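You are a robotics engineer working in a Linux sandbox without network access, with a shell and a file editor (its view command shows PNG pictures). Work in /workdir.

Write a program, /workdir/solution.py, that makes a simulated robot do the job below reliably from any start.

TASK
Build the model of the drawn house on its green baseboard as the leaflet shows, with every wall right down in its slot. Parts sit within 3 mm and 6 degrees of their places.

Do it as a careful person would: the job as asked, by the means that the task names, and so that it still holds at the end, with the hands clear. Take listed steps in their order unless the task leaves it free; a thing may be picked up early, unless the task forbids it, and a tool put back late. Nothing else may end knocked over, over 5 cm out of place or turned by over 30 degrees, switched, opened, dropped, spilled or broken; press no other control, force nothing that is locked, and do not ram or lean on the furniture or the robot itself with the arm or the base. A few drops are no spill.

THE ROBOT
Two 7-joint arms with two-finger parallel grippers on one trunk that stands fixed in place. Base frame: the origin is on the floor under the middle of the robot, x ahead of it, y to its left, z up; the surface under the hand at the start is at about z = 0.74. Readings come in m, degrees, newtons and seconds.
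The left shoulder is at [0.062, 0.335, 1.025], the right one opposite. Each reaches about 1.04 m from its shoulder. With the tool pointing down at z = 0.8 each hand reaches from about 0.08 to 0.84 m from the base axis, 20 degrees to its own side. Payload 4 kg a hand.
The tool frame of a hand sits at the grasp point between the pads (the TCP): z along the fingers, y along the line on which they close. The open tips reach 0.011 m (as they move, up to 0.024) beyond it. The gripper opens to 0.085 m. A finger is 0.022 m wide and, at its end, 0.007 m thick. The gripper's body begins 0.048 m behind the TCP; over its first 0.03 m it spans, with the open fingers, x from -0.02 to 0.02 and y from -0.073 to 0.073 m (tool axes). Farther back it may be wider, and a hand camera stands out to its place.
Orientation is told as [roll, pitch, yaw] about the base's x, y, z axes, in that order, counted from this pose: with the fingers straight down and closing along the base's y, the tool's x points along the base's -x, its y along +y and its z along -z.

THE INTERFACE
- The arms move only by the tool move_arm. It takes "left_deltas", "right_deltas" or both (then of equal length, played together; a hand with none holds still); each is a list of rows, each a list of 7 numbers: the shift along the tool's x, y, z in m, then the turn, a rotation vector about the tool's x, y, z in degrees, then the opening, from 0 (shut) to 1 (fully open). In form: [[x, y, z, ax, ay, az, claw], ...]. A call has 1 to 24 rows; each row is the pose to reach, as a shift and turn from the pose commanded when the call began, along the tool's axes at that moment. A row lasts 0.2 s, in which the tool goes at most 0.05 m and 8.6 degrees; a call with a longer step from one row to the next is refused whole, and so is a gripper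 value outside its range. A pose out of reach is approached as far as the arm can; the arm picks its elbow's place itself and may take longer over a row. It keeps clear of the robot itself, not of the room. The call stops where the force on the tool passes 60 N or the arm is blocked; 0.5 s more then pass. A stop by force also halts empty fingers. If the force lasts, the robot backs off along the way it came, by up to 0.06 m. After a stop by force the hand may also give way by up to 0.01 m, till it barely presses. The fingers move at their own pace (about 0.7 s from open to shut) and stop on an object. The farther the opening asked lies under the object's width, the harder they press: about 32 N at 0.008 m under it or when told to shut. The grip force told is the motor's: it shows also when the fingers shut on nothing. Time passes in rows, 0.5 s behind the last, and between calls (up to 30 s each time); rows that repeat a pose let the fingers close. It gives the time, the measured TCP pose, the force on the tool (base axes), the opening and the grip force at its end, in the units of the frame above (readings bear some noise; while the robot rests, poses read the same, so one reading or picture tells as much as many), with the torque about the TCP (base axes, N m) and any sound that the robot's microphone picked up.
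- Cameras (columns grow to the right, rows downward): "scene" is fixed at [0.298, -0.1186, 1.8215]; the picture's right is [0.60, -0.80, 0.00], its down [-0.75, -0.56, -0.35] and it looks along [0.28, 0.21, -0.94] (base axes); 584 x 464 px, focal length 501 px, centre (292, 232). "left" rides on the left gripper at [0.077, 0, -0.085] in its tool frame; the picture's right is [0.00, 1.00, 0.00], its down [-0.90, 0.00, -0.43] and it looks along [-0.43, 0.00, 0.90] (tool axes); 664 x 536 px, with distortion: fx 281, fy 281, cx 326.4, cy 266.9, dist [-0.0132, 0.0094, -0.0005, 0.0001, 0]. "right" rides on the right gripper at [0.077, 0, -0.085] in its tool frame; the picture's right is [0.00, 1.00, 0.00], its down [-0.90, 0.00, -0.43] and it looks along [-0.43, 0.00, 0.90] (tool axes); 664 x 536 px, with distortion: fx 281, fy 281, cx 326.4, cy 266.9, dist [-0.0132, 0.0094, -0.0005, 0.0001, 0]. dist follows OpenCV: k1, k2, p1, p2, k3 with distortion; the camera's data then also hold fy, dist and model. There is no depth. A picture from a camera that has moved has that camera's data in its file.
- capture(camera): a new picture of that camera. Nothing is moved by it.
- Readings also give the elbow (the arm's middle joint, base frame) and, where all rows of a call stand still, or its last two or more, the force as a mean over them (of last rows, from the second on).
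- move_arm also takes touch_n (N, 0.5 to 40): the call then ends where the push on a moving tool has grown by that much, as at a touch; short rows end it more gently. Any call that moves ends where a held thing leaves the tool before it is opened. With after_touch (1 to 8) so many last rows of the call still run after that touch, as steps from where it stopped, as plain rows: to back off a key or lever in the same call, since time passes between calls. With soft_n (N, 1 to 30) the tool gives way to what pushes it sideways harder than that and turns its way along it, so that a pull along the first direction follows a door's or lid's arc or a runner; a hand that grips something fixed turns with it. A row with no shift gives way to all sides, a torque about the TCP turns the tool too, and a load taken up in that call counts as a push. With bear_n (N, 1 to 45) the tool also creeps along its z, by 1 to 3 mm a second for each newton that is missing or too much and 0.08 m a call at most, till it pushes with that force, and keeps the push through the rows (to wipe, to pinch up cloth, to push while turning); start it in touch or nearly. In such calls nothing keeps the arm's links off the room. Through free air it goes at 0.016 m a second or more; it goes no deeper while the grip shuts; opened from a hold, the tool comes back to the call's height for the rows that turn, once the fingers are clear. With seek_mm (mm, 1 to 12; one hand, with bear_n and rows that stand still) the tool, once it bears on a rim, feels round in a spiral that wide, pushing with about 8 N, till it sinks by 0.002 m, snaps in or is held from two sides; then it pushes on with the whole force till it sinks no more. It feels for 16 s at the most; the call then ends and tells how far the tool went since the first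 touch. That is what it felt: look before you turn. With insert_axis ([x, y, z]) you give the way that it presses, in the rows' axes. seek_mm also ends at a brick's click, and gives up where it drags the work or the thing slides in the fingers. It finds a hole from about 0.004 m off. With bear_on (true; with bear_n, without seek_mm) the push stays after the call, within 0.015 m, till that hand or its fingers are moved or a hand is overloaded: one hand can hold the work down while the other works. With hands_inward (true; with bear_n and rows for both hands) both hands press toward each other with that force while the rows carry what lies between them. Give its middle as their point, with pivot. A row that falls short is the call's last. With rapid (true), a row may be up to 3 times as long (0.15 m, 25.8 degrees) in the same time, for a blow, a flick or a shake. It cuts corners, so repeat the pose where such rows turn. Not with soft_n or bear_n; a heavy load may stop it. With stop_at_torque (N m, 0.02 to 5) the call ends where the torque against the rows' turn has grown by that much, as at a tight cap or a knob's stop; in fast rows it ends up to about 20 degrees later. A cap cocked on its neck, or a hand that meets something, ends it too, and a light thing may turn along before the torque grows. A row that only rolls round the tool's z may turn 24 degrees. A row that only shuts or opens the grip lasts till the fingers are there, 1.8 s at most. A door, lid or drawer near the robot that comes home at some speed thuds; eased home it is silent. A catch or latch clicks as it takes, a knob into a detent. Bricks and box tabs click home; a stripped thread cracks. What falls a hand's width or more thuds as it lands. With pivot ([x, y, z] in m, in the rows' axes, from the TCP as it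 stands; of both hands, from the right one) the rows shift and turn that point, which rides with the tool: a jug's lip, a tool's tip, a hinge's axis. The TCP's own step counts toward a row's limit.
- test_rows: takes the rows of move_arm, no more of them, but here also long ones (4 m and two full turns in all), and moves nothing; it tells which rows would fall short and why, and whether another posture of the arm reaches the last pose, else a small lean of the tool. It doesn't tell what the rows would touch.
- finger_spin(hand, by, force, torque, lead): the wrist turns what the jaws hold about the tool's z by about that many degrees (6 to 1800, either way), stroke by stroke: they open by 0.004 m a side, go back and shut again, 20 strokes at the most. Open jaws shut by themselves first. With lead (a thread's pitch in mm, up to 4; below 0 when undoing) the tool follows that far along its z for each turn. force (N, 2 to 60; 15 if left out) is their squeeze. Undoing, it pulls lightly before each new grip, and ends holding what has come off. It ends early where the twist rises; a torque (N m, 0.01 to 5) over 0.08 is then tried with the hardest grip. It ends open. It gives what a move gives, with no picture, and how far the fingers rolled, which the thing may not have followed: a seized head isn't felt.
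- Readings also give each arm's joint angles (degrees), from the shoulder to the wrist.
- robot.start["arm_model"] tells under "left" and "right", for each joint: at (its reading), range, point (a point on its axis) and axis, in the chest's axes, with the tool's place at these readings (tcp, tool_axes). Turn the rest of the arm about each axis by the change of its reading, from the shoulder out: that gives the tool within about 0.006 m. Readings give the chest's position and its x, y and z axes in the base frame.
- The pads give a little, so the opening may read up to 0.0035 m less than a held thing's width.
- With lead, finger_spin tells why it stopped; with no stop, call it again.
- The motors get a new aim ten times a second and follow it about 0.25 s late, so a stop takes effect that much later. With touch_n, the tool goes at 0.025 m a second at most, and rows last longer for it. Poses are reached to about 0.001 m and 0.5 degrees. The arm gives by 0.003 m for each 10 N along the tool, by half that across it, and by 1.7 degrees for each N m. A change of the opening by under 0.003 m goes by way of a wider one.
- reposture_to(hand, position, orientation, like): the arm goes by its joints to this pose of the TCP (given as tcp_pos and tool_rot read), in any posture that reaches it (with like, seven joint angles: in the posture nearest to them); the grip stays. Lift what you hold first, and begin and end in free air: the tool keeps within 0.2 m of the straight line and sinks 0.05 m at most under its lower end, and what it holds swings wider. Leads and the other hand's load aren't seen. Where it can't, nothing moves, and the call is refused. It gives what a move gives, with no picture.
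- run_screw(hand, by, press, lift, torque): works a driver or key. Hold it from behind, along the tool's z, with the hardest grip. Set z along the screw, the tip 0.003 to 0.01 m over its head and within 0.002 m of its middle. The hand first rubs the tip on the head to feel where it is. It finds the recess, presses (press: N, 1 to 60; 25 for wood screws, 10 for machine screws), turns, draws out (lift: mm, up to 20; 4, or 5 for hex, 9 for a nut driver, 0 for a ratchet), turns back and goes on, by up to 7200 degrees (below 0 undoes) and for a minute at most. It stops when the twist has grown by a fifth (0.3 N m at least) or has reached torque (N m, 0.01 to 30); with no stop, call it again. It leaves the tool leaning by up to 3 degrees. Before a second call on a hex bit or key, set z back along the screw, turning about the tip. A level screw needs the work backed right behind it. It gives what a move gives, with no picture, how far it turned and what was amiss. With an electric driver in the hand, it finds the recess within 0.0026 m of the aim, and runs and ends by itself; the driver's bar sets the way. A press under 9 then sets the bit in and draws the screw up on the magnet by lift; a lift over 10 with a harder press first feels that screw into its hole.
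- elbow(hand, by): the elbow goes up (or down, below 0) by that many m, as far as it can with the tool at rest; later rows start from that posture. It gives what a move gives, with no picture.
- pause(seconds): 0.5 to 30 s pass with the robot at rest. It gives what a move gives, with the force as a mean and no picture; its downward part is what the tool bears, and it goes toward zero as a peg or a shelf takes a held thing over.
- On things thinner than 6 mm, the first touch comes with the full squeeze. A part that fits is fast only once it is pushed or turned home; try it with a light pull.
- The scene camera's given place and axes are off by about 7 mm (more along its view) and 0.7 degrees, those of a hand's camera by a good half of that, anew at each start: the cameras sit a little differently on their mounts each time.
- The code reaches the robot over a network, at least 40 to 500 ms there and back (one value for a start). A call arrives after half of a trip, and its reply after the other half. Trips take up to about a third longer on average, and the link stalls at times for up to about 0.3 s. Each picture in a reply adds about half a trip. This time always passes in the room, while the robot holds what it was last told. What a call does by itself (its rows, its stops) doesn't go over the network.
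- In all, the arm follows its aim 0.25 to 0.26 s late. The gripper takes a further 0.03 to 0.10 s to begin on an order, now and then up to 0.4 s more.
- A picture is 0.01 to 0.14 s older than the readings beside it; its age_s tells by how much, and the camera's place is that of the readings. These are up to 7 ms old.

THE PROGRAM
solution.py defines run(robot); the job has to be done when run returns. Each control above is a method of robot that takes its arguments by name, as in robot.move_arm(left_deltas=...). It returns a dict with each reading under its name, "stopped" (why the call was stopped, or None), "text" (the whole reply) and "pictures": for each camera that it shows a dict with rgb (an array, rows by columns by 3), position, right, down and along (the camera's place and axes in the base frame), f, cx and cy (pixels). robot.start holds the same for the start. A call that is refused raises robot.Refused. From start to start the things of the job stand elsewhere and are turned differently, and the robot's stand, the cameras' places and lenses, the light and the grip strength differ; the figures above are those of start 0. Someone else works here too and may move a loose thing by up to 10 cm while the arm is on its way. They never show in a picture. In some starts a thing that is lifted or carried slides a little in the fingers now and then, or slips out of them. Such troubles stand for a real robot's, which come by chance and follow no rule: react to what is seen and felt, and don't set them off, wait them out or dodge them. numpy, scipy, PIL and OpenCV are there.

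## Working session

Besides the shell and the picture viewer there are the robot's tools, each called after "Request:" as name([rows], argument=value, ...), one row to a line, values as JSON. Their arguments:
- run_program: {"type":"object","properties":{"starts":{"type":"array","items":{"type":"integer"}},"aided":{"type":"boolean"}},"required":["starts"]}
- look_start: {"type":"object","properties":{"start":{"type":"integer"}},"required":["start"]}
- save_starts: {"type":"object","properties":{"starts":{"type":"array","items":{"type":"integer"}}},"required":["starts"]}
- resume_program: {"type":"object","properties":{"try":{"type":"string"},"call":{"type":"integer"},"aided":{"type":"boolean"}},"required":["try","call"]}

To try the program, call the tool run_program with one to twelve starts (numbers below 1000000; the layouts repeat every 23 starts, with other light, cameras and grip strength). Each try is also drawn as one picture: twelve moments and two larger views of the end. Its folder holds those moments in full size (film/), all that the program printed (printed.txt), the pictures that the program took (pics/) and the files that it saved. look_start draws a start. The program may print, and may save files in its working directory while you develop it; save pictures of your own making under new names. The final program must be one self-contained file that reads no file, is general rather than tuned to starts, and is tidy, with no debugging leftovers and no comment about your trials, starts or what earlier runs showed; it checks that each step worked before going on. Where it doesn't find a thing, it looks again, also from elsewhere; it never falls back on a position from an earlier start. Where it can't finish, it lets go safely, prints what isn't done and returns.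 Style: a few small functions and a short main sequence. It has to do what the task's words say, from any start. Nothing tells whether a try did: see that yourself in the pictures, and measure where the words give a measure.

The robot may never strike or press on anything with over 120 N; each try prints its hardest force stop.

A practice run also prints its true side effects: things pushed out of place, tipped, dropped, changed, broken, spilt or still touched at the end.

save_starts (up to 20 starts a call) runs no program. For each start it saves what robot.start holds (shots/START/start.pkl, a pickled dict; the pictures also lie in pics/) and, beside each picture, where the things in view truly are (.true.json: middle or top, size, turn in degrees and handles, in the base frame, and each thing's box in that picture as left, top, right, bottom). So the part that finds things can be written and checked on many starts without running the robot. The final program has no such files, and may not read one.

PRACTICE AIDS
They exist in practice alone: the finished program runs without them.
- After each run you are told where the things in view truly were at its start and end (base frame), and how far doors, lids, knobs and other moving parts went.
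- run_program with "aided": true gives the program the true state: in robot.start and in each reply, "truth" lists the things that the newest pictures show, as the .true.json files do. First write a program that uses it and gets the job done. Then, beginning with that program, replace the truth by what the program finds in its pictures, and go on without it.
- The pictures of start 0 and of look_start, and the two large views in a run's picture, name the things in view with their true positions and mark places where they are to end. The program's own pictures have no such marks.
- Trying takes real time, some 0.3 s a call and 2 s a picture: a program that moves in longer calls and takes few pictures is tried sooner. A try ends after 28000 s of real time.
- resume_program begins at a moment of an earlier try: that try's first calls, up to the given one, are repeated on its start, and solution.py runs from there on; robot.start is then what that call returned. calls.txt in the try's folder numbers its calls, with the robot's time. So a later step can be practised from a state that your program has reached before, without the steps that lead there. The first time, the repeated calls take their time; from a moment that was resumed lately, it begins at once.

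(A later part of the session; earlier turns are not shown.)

View /workdir/tmp/a.png

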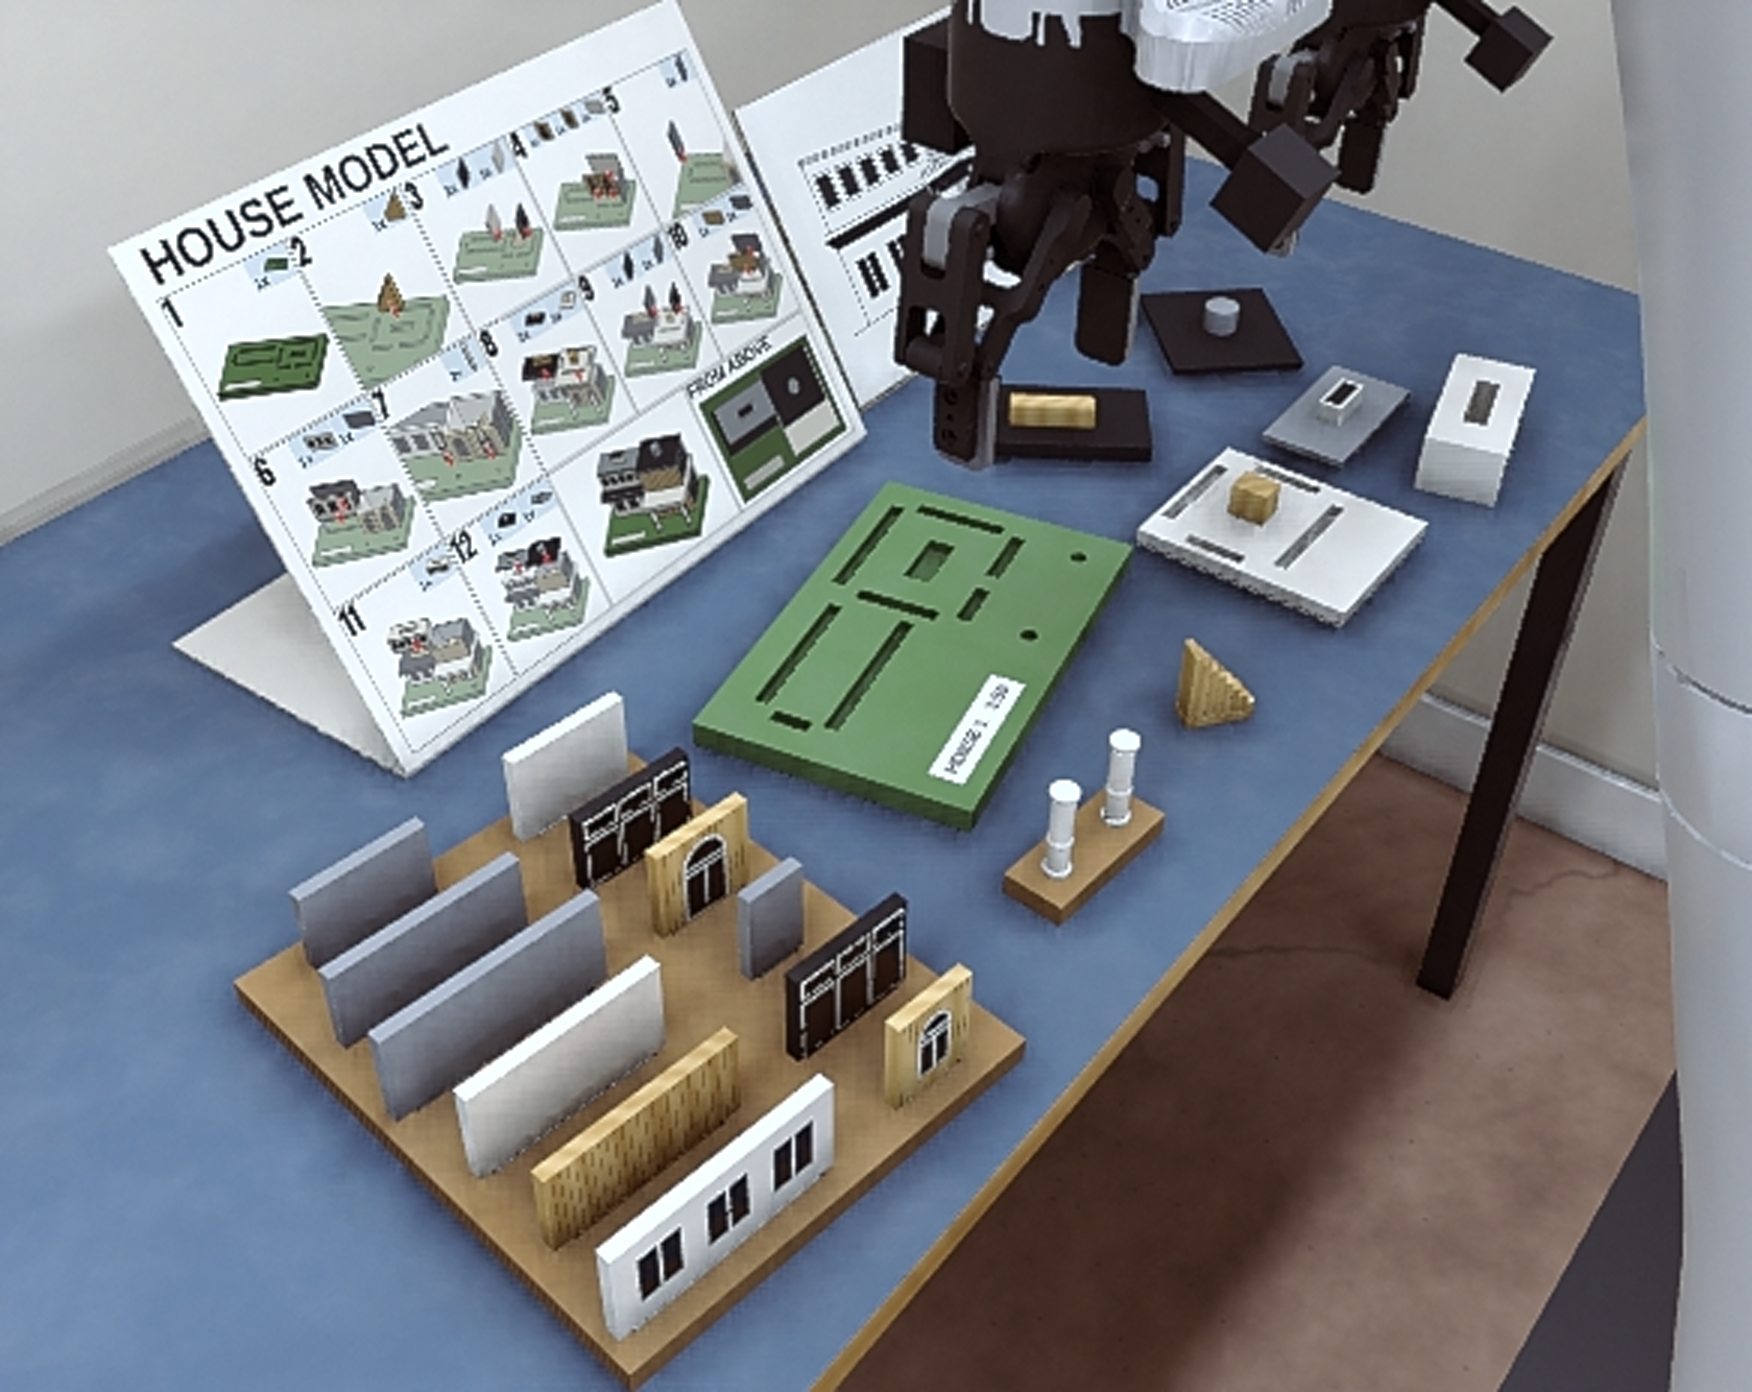

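```bash
cd /workdir; cat > tmp/u.py <<'E'
import numpy as np, pickle, cv2, json
def ray(p,u,v):
    if 'dist' in p:
        K=np.array([[p['f'],0,p['cx']],[0,p['fy'],p['cy']],[0,0,1]])
        x,y=cv2.undistortPoints(np.array([[[u,v]]],float),K,np.array(p['dist'],float))[0,0]
    else: x,y=(u-p['cx'])/p['f'],(v-p['cy'])/p['f']
    return np.array(p['right'])*x+np.array(p['down'])*y+np.array(p['along'])
def onz(p,u,v,z):
    d=ray(p,u,v); o=np.array(p['position']); return o+d*(z-o[2])/d[2]
def tri(obs):
    A=np.zeros((3,3));b=np.zeros(3)
    for p,u,v in obs:
        d=ray(p,u,v);d/=np.linalg.norm(d);M=np.eye(3)-np.outer(d,d);A+=M;b+=M@np.array(p['position'])
    return np.linalg.solve(A,b)
E
python -c "
import sys;sys.path.insert(0,'tmp')
from u import *
d=pickle.load(open('shots/0/start.pkl','rb'))['pictures']
p=d['scene']
for uv in [(255,123),(412,193)]: print(onz(p,*uv,.74))
for z in [.9,.95,1.0]: print(onz(p,474,78,z))
p=d['right']
for uv in [(75,172),(220,200),(335,220),(298,350),(205,340)]: print(onz(p,*uv,.75))
"
```

```text
[0.79589157 0.37014668 0.74      ]
[ 0.86793726 -0.04708879  0.74      ]
[ 1.10356138 -0.01855633  0.9       ]
[ 1.05985214 -0.02398464  0.95      ]
[ 1.01614289 -0.02941294  1.        ]
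[ 0.49642314 -0.39033395  0.75      ]
[ 0.52790264 -0.23196885  0.75      ]
[ 0.55211931 -0.09683516  0.75      ]
[ 0.75553716 -0.15058993  0.75      ]
[ 0.73642658 -0.28902605  0.75      ]
```

```bash
cd /workdir; cat > tmp/lib0.py <<'E'
import numpy as np, pickle, cv2
from scipy.spatial.transform import Rotation as Rot
DOWN=np.diag([-1.,1,-1])
def rpy(r,p,y): return Rot.from_euler('xyz',[r,p,y],degrees=True).as_matrix()@DOWN
class Arm:
    def __init__(s,robot,side):
        s.robot,s.side=robot,side; s.claw=1.0; s.read(robot.start)
    def read(s,r):
        s.r=r; s.p=np.array(r[s.side+'_tcp_pos']); s.R=rpy(*r[s.side+'_tool_rot']); return r
    def rows(s,p,R,step=.045,turn=8):
        d=s.R.T@(np.array(p)-s.p); w=Rot.from_matrix(s.R.T@R).as_rotvec(degrees=True)
        n=max(1,int(np.ceil(max(np.linalg.norm(d)/step,np.linalg.norm(w)/turn))))
        return [[*(d*k/n),*(w*k/n),s.claw] for k in range(1,n+1)]
    def go(s,p,R=None,step=.045,**kw):
        R=s.R if R is None else R
        for _ in range(4):
            rows=s.rows(p,R,step)
            r=s.read(s.robot.move_arm(**{s.side+'_deltas':[[float(x) for x in w] for w in rows[:24]]},**kw))
            if len(rows)<=24 or r['stopped']: break
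        print(s.side,'go',np.round(p,4),'->',s.p,r[s.side+'_tool_rot'],r['stopped'],r[s.side+'_joint angles'],list(r['pictures']))
        return r
E
cat tmp/lib0.py > solution.py; cat >> solution.py <<'E'
def run(robot):
    L,R=Arm(robot,'left'),Arm(robot,'right')
    log=[]
    def cap(c):
        r=robot.capture(camera=c); log.append(r); return r
    print([m for m in dir(robot) if not m.startswith('_')])
    R.go([.55,-.3,1.0],rpy(0,0,0)); print(R.r['text']); r=cap('right'); print(r['text']); print(r.get('truth'))
    R.go([.72,-.25,.92]); r=cap('right'); print(r.get('truth'))
    R.go([.55,-.32,.9]); r=cap('right'); print(r.get('truth'))
    R.go([.55,-.1,.88]); r=cap('right'); print(r.get('truth'))
    R.go([.5,-.35,1.0])
    a=np.array([.796,.370,.74]); b=np.array([.868,-.047,.74]); e=(b-a)/np.linalg.norm(b-a)
    f=np.array([-e[1],e[0],0]); up=f*.5+np.array([0,0,.866]); n=-f*.866+np.array([0,0,.5])
    yaw=np.degrees(np.arctan2(f[1],f[0]))
    Rm=rpy(0,-40,yaw)
    def look(u,v,d):
        c=a+e*u+up*v+n*d
        L.go(c-Rm@np.array([.077,0,-.085]),Rm); cap('left')
    look(.21,.22,.28)
    for v,us in ((.25,(.09,.21,.33)),(.17,(.33,.21,.09)),(.11,(.09,.21,.33))):
        for u in us: look(u,v,.15)
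    pickle.dump(log,open('log.pkl','wb'))
E
```

```text
(no output)
```

Request:
run_program(starts=[0], aided=true)

```text
start 0: the program ran to its end; ended at 30 s after 29 calls; force stops 0; side effects: none; picture: runs/004_start0/film.png
truly, at the start (base frame, m): model baseboard middle [0.678, 0.118, 0.749], turned -91.0 degrees; arched door wall middle [0.687, 0.322, 0.777], turned -91.0 degrees; arched window wall middle [0.537, 0.324, 0.777], turned -91.0 degrees; tall glazed wall middle [0.587, 0.323, 0.777], turned -91.0 degrees; short plain wall middle [0.787, 0.321, 0.777], turned -91.0 degrees; long plain wall middle [0.639, 0.445, 0.777], turned -91.0 degrees; wing end wall middle [0.637, 0.323, 0.777], turned -91.0 degrees; wing back wall middle [0.689, 0.444, 0.777], turned -91.0 degrees; wing window wall middle [0.539, 0.446, 0.777], turned -91.0 degrees; short upper wall middle [0.789, 0.443, 0.774], turned -91.0 degrees; long upper wall middle [0.739, 0.444, 0.774], turned -91.0 degrees; low glazed wall middle [0.737, 0.322, 0.774], turned -91.0 degrees; long boarded wall middle [0.589, 0.445, 0.774], turned -91.0 degrees; porch column middle [0.477, 0.216, 0.777], turned -97.0 degrees; porch column middle [0.471, 0.166, 0.777], turned -97.0 degrees; model staircase middle [0.514, 0.015, 0.766], turned 157.0 degrees
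truly, at the end (base frame, m): model baseboard middle [0.678, 0.118, 0.749], turned -91.0 degrees; arched door wall middle [0.687, 0.322, 0.777], turned -91.0 degrees; arched window wall middle [0.537, 0.324, 0.777], turned -91.0 degrees; tall glazed wall middle [0.587, 0.323, 0.777], turned -91.0 degrees; short plain wall middle [0.787, 0.321, 0.777], turned -91.0 degrees; long plain wall middle [0.639, 0.445, 0.777], turned -91.0 degrees; wing end wall middle [0.637, 0.323, 0.777], turned -91.0 degrees; wing back wall middle [0.689, 0.444, 0.777], turned -91.0 degrees; wing window wall middle [0.539, 0.446, 0.777], turned -91.0 degrees; short upper wall middle [0.789, 0.443, 0.774], turned -91.0 degrees; long upper wall middle [0.739, 0.444, 0.774], turned -91.0 degrees; low glazed wall middle [0.737, 0.322, 0.774], turned -91.0 degrees; long boarded wall middle [0.589, 0.445, 0.774], turned -91.0 degrees; porch column middle [0.477, 0.216, 0.777], turned -97.0 degrees; model staircase middle [0.514, 0.015, 0.766], turned 157.0 degrees; porch deck middle [0.552, -0.095, 0.759], turned -84.0 degrees
0, 'tilt': 0, 'foot_top_z': [0.747, 0.808]}, {'name': 'short upper wall', 'centre': [0.789, 0.443, 0.774], 'size': [0.07, 0.008, 0.055], 'yaw': -91.0, 'tilt': 0, 'foot_top_z': [0.747, 0.802]}, {'name': 'long upper wall', 'centre': [0.739, 0.444, 0.774], 'size': [0.104, 0.008, 0.055], 'yaw': -91.0, 'tilt': 0, 'foot_top_z': [0.747, 0.802]}, {'name': 'low glazed wall', 'centre': [0.737, 0.322, 0.774], 'size': [0.07, 0.008, 0.055], 'yaw': -91.0, 'tilt': 0, 'foot_top_z': [0.747, 0.802]}, {'name': 'long boarded wall', 'centre': [0.589, 0.445, 0.774], 'size': [0.104, 0.008, 0.055], 'yaw': -91.0, 'tilt': 0, 'foot_top_z': [0.747, 0.802]}, {'name': 'porch column', 'centre': [0.477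, 0.216, 0.777], 'size': [0.015, 0.015, 0.061], 'yaw': -97.0, 'tilt': 0, 'foot_top_z': [0.747, 0.808]}, {'name': 'porch column', 'centre': [0.471, 0.166, 0.777], 'size': [0.015, 0.015, 0.061], 'yaw': -97.0, 'tilt': 0, 'foot_top_z': [0.747, 0.808]}, {'name': 'model staircase', 'centre': [0.514, 0.015, 0.766], 'size': [0.04, 0.016, 0.052], 'yaw': 157.0, 'tilt': 0, 'foot_top_z': [0.74, 0.792]}]
right go [ 0.5  -0.35  1.  ] -> [ 0.5012 -0.3479  0.9997] [0.1, -0.1, 0.0] None [-26.0, 24.3, -34.5, 89.2, 14.2, 70.9, 169.2] []
left go [0.8131 0.1599 1.0549] -> [0.8133 0.1604 1.0562] [0.3, -40.1, 9.7] None [48.0, 64.4, 96.0, 57.6, -73.4, 68.1, -175.6] []
left go [0.9185 0.2998 1.0159] -> [0.9205 0.2974 1.0144] [-0.2, -39.9, 9.8] None [22.2, 69.0, 88.7, 34.8, -80.1, 66.6, -175.2] []
left go [0.9389 0.1816 1.0159] -> [0.9209 0.2935 1.0142] [-0.2, -39.9, 9.8] None [22.4, 70.9, 95.5, 34.5, -86.4, 69.0, -175.6] []
left go [0.9593 0.0633 1.0159] -> [0.9205 0.2883 1.0137] [-0.2, -39.9, 9.9] None [22.9, 70.9, 95.5, 34.5, -86.1, 68.9, -176.1] []
left go [0.9199 0.0565 0.9466] -> [0.9197 0.2796 1.0109] [0.1, -40.3, 9.2] None [24.2, 72.2, 99.2, 36.0, -89.7, 69.5, -175.4] []
left go [0.8995 0.1748 0.9466] -> [0.9132 0.2498 0.995 ] [0.0, -40.4, 8.8] None [28.4, 71.8, 93.4, 39.9, -83.8, 65.8, -175.2] []
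left go [0.879  0.293  0.9466] -> [0.8774 0.294  0.9468] [-0.2, -39.9, 10.1] None [33.2, 72.4, 89.2, 59.6, -87.3, 60.2, -160.0] []
left go [0.8495 0.2879 0.8946] -> [0.8515 0.2881 0.8956] [-0.3, -40.1, 10.0] None [38.0, 75.0, 86.8, 70.7, -92.6, 55.5, -152.1] []
left go [0.8699 0.1697 0.8946] -> [0.8691 0.1713 0.8934] [0.4, -40.0, 9.5] None [43.0, 79.1, 91.6, 57.5, -85.5, 57.3, -173.6] []
left go [0.8903 0.0514 0.8946] -> [0.8707 0.1608 0.8929] [0.3, -40.0, 9.5] None [43.2, 81.3, 96.1, 56.0, -88.8, 60.0, -175.5] []
```

```bash
cd /workdir; ls runs/004_start0 runs/004_start0/pics; cut -c1-400 runs/004_start0/printed.txt | head -80; cat runs/004_start0/calls.txt | cut -c1-200|head -10; python -c "
import pickle
L=pickle.load(open('runs/004_start0/log.pkl','rb'))
for r in L: print([t['name'] for t in r['truth']])
s={}
for r in L:
  for t in r['truth']: s[t['name']]=t
for t in s.values(): print(t)
"
```

```text
runs/004_start0:
calls.txt
film
film.png
log.pkl
pics
printed.txt
solution.py

runs/004_start0/pics:
000_left.json
000_left.png
000_right.json
000_right.png
000_scene.json
000_scene.png
002_right.json
002_right.png
004_right.json
004_right.png
007_right.json
007_right.png
009_right.json
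009_right.png
013_left.json
013_left.png
016_left.json
016_left.png
018_left.json
018_left.png
020_left.json
020_left.png
022_left.json
022_left.png
025_left.json
025_left.png
027_left.json
027_left.png
029_left.json
029_left.png
031_left.json
031_left.png
034_left.json
034_left.png
['Refused', 'start']
right go [ 0.55 -0.3   1.  ] -> [ 0.5489 -0.3002  1.0004] [0.1, -0.1, 0.0] None [-14.3, 29.6, -28.9, 79.5, 14.3, 74.4, 164.8] []
t: 2.4
left_tcp_pos: [0.5124, 0.4087, 1.0498]
left_tool_rot: [0.0, 0.0, 0.0]
left_ft_force: [-0.2, -0.3, -0.3]
left_torque: [0.01, 0.01, 0.02]
left_finger_gap: 0.0853
left_finger_force: 0.0
left_joint angles: [26.4, 27.8, 59.0, 81.3, -23.7, 84.0, -148.0]
left_elbow: [0.2424, 0.2457, 1.3942]
right_tcp_pos: [0.5489, -0.3002, 1.0004]
right_tool_rot: [0.1, -0.1, 0.0]
right_ft_force: [0.1, -0.1, 0.3]
right_torque: [0.0, 0.0, 0.0]
right_finger_gap: 0.0851
right_finger_force: 0.1
right_joint angles: [-14.3, 29.6, -28.9, 79.5, 14.3, 74.4, 164.8]
right_elbow: [0.2565, -0.3864, 1.3926]
right joints allow a turn about the tool's z of: [360.0, -50.0]
chest position: [-0.0001, -0.0001, 1.0247]
chest axes: [[1.0, 0.0, 0.0], [0.0, 1.0, 0.0], [0.0, 0.0, 1.0]]
taken
[{'name': 'model baseboard', 'centre': [0.678, 0.118, 0.749], 'size': [0.26, 0.164, 0.018], 'yaw': -91.0, 'tilt': 0, 'foot_top_z': [0.74, 0.758]}, {'name': 'arched door wall', 'centre': [0.687, 0.322, 0.777], 'size': [0.057, 0.008, 0.061], 'yaw': -91.0, 'tilt': 0, 'foot_top_z': [0.747, 0.808]}, {'name': 'arched window wall', 'centre': [0.537, 0.324, 0.777], 'size': [0.046, 0.008, 0.061], 'yaw': -9
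right go [ 0.72 -0.25  0.92] -> [ 0.7202 -0.2485  0.9173] [0.0, 0.2, 0.0] None [0.2, 59.0, -24.4, 37.2, 20.7, 86.7, 165.3] []
[{'name': 'model baseboard', 'centre': [0.678, 0.118, 0.749], 'size': [0.26, 0.164, 0.018], 'yaw': -91.0, 'tilt': 0, 'foot_top_z': [0.74, 0.758]}, {'name': 'arched door wall', 'centre': [0.687, 0.322, 0.777], 'size': [0.057, 0.008, 0.061], 'yaw': -91.0, 'tilt': 0, 'foot_top_z': [0.747, 0.808]}, {'name': 'arched window wall', 'centre': [0.537, 0.324, 0.777], 'size': [0.046, 0.008, 0.061], 'yaw': -9
right go [ 0.55 -0.32  0.9 ] -> [ 0.5481 -0.3202  0.9014] [0.1, -0.4, 0.0] None [-18.5, 35.9, -31.4, 90.2, 20.8, 59.4, 161.3] []
[{'name': 'model baseboard', 'centre': [0.678, 0.118, 0.749], 'size': [0.26, 0.164, 0.018], 'yaw': -91.0, 'tilt': 0, 'foot_top_z': [0.74, 0.758]}, {'name': 'arched door wall', 'centre': [0.687, 0.322, 0.777], 'size': [0.057, 0.008, 0.061], 'yaw': -91.0, 'tilt': 0, 'foot_top_z': [0.747, 0.808]}, {'name': 'arched window wall', 'centre': [0.537, 0.324, 0.777], 'size': [0.046, 0.008, 0.061], 'yaw': -9
right go [ 0.55 -0.1   0.88] -> [ 0.5513 -0.1024  0.8784] [0.1, -0.1, 0.0] None [8.2, 43.8, -30.1, 79.8, 23.0, 62.4, 138.0] []
[{'name': 'model baseboard', 'centre': [0.678, 0.118, 0.749], 'size': [0.26, 0.164, 0.018], 'yaw': -91.0, 'tilt': 0, 'foot_top_z': [0.74, 0.758]}, {'name': 'arched door wall', 'centre': [0.687, 0.322, 0.777], 'size': [0.057, 0.008, 0.061], 'yaw': -91.0, 'tilt': 0, 'foot_top_z': [0.747, 0.808]}, {'name': 'arched window wall', 'centre': [0.537, 0.324, 0.777], 'size': [0.046, 0.008, 0.061], 'yaw': -9
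right go [ 0.5  -0.35  1.  ] -> [ 0.5012 -0.3479  0.9997] [0.1, -0.1, 0.0] None [-26.0, 24.3, -34.5, 89.2, 14.2, 70.9, 169.2] []
left go [0.8131 0.1599 1.0549] -> [0.8133 0.1604 1.0562] [0.3, -40.1, 9.7] None [48.0, 64.4, 96.0, 57.6, -73.4, 68.1, -175.6] []
left go [0.9185 0.2998 1.0159] -> [0.9205 0.2974 1.0144] [-0.2, -39.9, 9.8] None [22.2, 69.0, 88.7, 34.8, -80.1, 66.6, -175.2] []
left go [0.9389 0.1816 1.0159] -> [0.9209 0.2935 1.0142] [-0.2, -39.9, 9.8] None [22.4, 70.9, 95.5, 34.5, -86.4, 69.0, -175.6] []
left go [0.9593 0.0633 1.0159] -> [0.9205 0.2883 1.0137] [-0.2, -39.9, 9.9] None [22.9, 70.9, 95.5, 34.5, -86.1, 68.9, -176.1] []
left go [0.9199 0.0565 0.9466] -> [0.9197 0.2796 1.0109] [0.1, -40.3, 9.2] None [24.2, 72.2, 99.2, 36.0, -89.7, 69.5, -175.4] []
left go [0.8995 0.1748 0.9466] -> [0.9132 0.2498 0.995 ] [0.0, -40.4, 8.8] None [28.4, 71.8, 93.4, 39.9, -83.8, 65.8, -175.2] []
left go [0.879  0.293  0.9466] -> [0.8774 0.294  0.9468] [-0.2, -39.9, 10.1] None [33.2, 72.4, 89.2, 59.6, -87.3, 60.2, -160.0] []
left go [0.8495 0.2879 0.8946] -> [0.8515 0.2881 0.8956] [-0.3, -40.1, 10.0] None [38.0, 75.0, 86.8, 70.7, -92.6, 55.5, -152.1] []
left go [0.8699 0.1697 0.8946] -> [0.8691 0.1713 0.8934] [0.4, -40.0, 9.5] None [43.0, 79.1, 91.6, 57.5, -85.5, 57.3, -173.6] []
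left go [0.8903 0.0514 0.8946] -> [0.8707 0.1608 0.8929] [0.3, -40.0, 9.5] None [43.2, 81.3, 96.1, 56.0, -88.8, 60.0, -175.5] []
1 2.4 s move_arm
2 2.5 s capture
3 4.3 s move_arm
4 4.5 s capture
5 6.2 s move_arm
6 6.3 s capture
7 8.8 s move_arm
8 9.0 s capture
9 11.8 s move_arm
10 14.7 s move_arm
['model baseboard', 'arched door wall', 'arched window wall', 'tall glazed wall', 'short plain wall', 'long plain wall', 'wing end wall', 'wing back wall', 'wing window wall', 'short upper wall', 'long upper wall', 'low glazed wall', 'long boarded wall', 'porch column', 'porch column', 'model staircase']
['model baseboard', 'arched door wall', 'arched window wall', 'tall glazed wall', 'short plain wall', 'long plain wall', 'wing end wall', 'wing back wall', 'wing window wall', 'short upper wall', 'long upper wall', 'low glazed wall', 'long boarded wall', 'porch column', 'porch column', 'model staircase']
['model baseboard', 'arched door wall', 'arched window wall', 'tall glazed wall', 'short plain wall', 'long plain wall', 'wing end wall', 'wing back wall', 'wing window wall', 'short upper wall', 'long upper wall', 'low glazed wall', 'long boarded wall', 'porch column', 'porch column', 'model staircase']
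['model baseboard', 'arched door wall', 'arched window wall', 'tall glazed wall', 'short plain wall', 'long plain wall', 'wing end wall', 'wing back wall', 'wing window wall', 'short upper wall', 'long upper wall', 'low glazed wall', 'long boarded wall', 'porch column', 'porch column', 'model staircase']
['model baseboard', 'arched door wall', 'arched window wall', 'tall glazed wall', 'short plain wall', 'long plain wall', 'wing end wall', 'wing back wall', 'wing window wall', 'short upper wall', 'long upper wall', 'low glazed wall', 'long boarded wall', 'porch column', 'porch column', 'model staircase']
['model baseboard', 'arched door wall', 'arched window wall', 'tall glazed wall', 'short plain wall', 'long plain wall', 'wing end wall', 'wing back wall', 'wing window wall', 'short upper wall', 'long upper wall', 'low glazed wall', 'long boarded wall', 'porch column', 'porch column', 'model staircase']
['model baseboard', 'arched door wall', 'arched window wall', 'tall glazed wall', 'short plain wall', 'long plain wall', 'wing end wall', 'wing back wall', 'wing window wall', 'short upper wall', 'long upper wall', 'low glazed wall', 'long boarded wall', 'porch column', 'porch column', 'model staircase']
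['model baseboard', 'arched door wall', 'arched window wall', 'tall glazed wall', 'short plain wall', 'long plain wall', 'wing end wall', 'wing back wall', 'wing window wall', 'short upper wall', 'long upper wall', 'low glazed wall', 'long boarded wall', 'porch column', 'porch column', 'model staircase']
['model baseboard', 'arched door wall', 'arched window wall', 'tall glazed wall', 'short plain wall', 'long plain wall', 'wing end wall', 'wing back wall', 'wing window wall', 'short upper wall', 'long upper wall', 'low glazed wall', 'long boarded wall', 'porch column', 'porch column', 'model staircase']
['model baseboard', 'arched door wall', 'arched window wall', 'tall glazed wall', 'short plain wall', 'long plain wall', 'wing end wall', 'wing back wall', 'wing window wall', 'short upper wall', 'long upper wall', 'low glazed wall', 'long boarded wall', 'porch column', 'porch column', 'model staircase']
['model baseboard', 'arched door wall', 'arched window wall', 'tall glazed wall', 'short plain wall', 'long plain wall', 'wing end wall', 'wing back wall', 'wing window wall', 'short upper wall', 'long upper wall', 'low glazed wall', 'long boarded wall', 'porch column', 'porch column', 'model staircase']
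['model baseboard', 'arched door wall', 'arched window wall', 'tall glazed wall', 'short plain wall', 'long plain wall', 'wing end wall', 'wing back wall', 'wing window wall', 'short upper wall', 'long upper wall', 'low glazed wall', 'long boarded wall', 'porch column', 'porch column', 'model staircase']
['model baseboard', 'arched door wall', 'arched window wall', 'tall glazed wall', 'short plain wall', 'long plain wall', 'wing end wall', 'wing back wall', 'wing window wall', 'short upper wall', 'long upper wall', 'low glazed wall', 'long boarded wall', 'porch column', 'porch column', 'model staircase']
['model baseboard', 'arched door wall', 'arched window wall', 'tall glazed wall', 'short plain wall', 'long plain wall', 'wing end wall', 'wing back wall', 'wing window wall', 'short upper wall', 'long upper wall', 'low glazed wall', 'long boarded wall', 'porch column', 'porch column', 'model staircase']
{'name': 'model baseboard', 'centre': [0.678, 0.118, 0.749], 'size': [0.26, 0.164, 0.018], 'yaw': -91.0, 'tilt': 0, 'foot_top_z': [0.74, 0.758]}
{'name': 'arched door wall', 'centre': [0.687, 0.322, 0.777], 'size': [0.057, 0.008, 0.061], 'yaw': -91.0, 'tilt': 0, 'foot_top_z': [0.747, 0.808]}
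{'name': 'arched window wall', 'centre': [0.537, 0.324, 0.777], 'size': [0.046, 0.008, 0.061], 'yaw': -91.0, 'tilt': 0, 'foot_top_z': [0.747, 0.808]}
{'name': 'tall glazed wall', 'centre': [0.587, 0.323, 0.777], 'size': [0.07, 0.008, 0.061], 'yaw': -91.0, 'tilt': 0, 'foot_top_z': [0.747, 0.808]}
{'name': 'short plain wall', 'centre': [0.787, 0.321, 0.777], 'size': [0.07, 0.008, 0.061], 'yaw': -91.0, 'tilt': 0, 'foot_top_z': [0.747, 0.808]}
{'name': 'long plain wall', 'centre': [0.639, 0.445, 0.777], 'size': [0.104, 0.008, 0.061], 'yaw': -91.0, 'tilt': 0, 'foot_top_z': [0.747, 0.808]}
{'name': 'wing end wall', 'centre': [0.637, 0.323, 0.777], 'size': [0.034, 0.008, 0.061], 'yaw': -91.0, 'tilt': 0, 'foot_top_z': [0.747, 0.808]}
{'name': 'wing back wall', 'centre': [0.689, 0.444, 0.777], 'size': [0.119, 0.008, 0.061], 'yaw': -91.0, 'tilt': 0, 'foot_top_z': [0.747, 0.808]}
{'name': 'wing window wall', 'centre': [0.539, 0.446, 0.777], 'size': [0.119, 0.008, 0.061], 'yaw': -91.0, 'tilt': 0, 'foot_top_z': [0.747, 0.808]}
{'name': 'short upper wall', 'centre': [0.789, 0.443, 0.774], 'size': [0.07, 0.008, 0.055], 'yaw': -91.0, 'tilt': 0, 'foot_top_z': [0.747, 0.802]}
{'name': 'long upper wall', 'centre': [0.739, 0.444, 0.774], 'size': [0.104, 0.008, 0.055], 'yaw': -91.0, 'tilt': 0, 'foot_top_z': [0.747, 0.802]}
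{'name': 'low glazed wall', 'centre': [0.737, 0.322, 0.774], 'size': [0.07, 0.008, 0.055], 'yaw': -91.0, 'tilt': 0, 'foot_top_z': [0.747, 0.802]}
{'name': 'long boarded wall', 'centre': [0.589, 0.445, 0.774], 'size': [0.104, 0.008, 0.055], 'yaw': -91.0, 'tilt': 0, 'foot_top_z': [0.747, 0.802]}
{'name': 'porch column', 'centre': [0.471, 0.166, 0.777], 'size': [0.015, 0.015, 0.061], 'yaw': -97.0, 'tilt': 0, 'foot_top_z': [0.747, 0.808]}
{'name': 'model staircase', 'centre': [0.514, 0.015, 0.766], 'size': [0.04, 0.016, 0.052], 'yaw': 157.0, 'tilt': 0, 'foot_top_z': [0.74, 0.792]}
```

View /workdir/runs/004_start0/film.png

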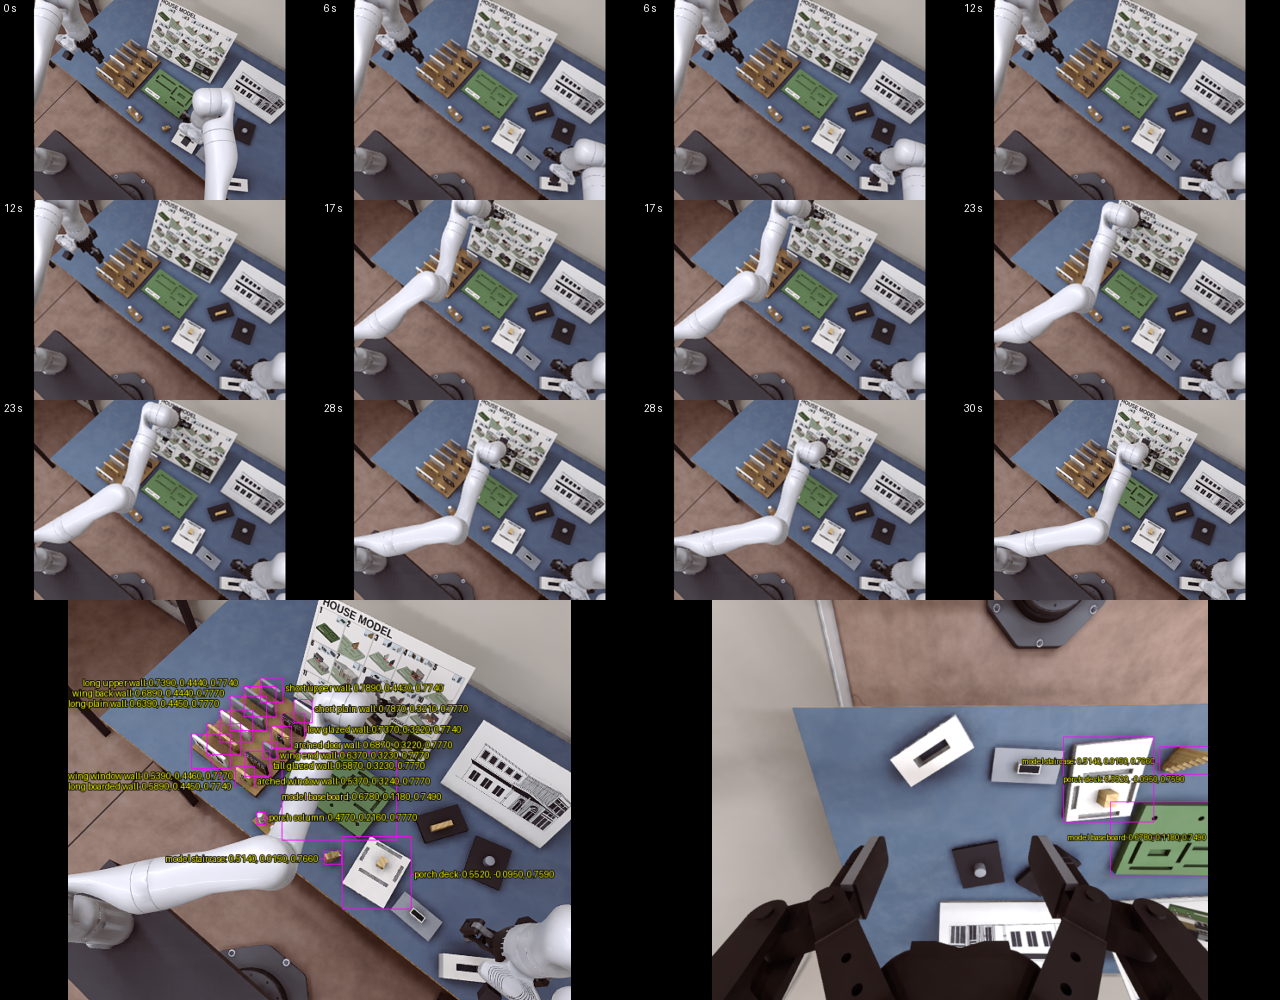

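```bash
cd /workdir; python -c "
import cv2,numpy as np
def L(n): return cv2.resize(cv2.imread(f'runs/004_start0/pics/{n:03d}_left.png')[::-1,::-1],None,fx=1.5,fy=1.5,interpolation=cv2.INTER_CUBIC)
cv2.imwrite('tmp/a.png',np.vstack([np.hstack([L(13),L(25)]),np.hstack([L(27),L(31)])]))
def L(n): return cv2.resize(cv2.imread(f'runs/004_start0/pics/{n:03d}_right.png')[::-1,::-1],None,fx=1.5,fy=1.5,interpolation=cv2.INTER_CUBIC)
cv2.imwrite('tmp/b.png',np.vstack([np.hstack([L(2),L(4)]),np.hstack([L(7),L(9)])]))
"
```

```text
(no output)
```

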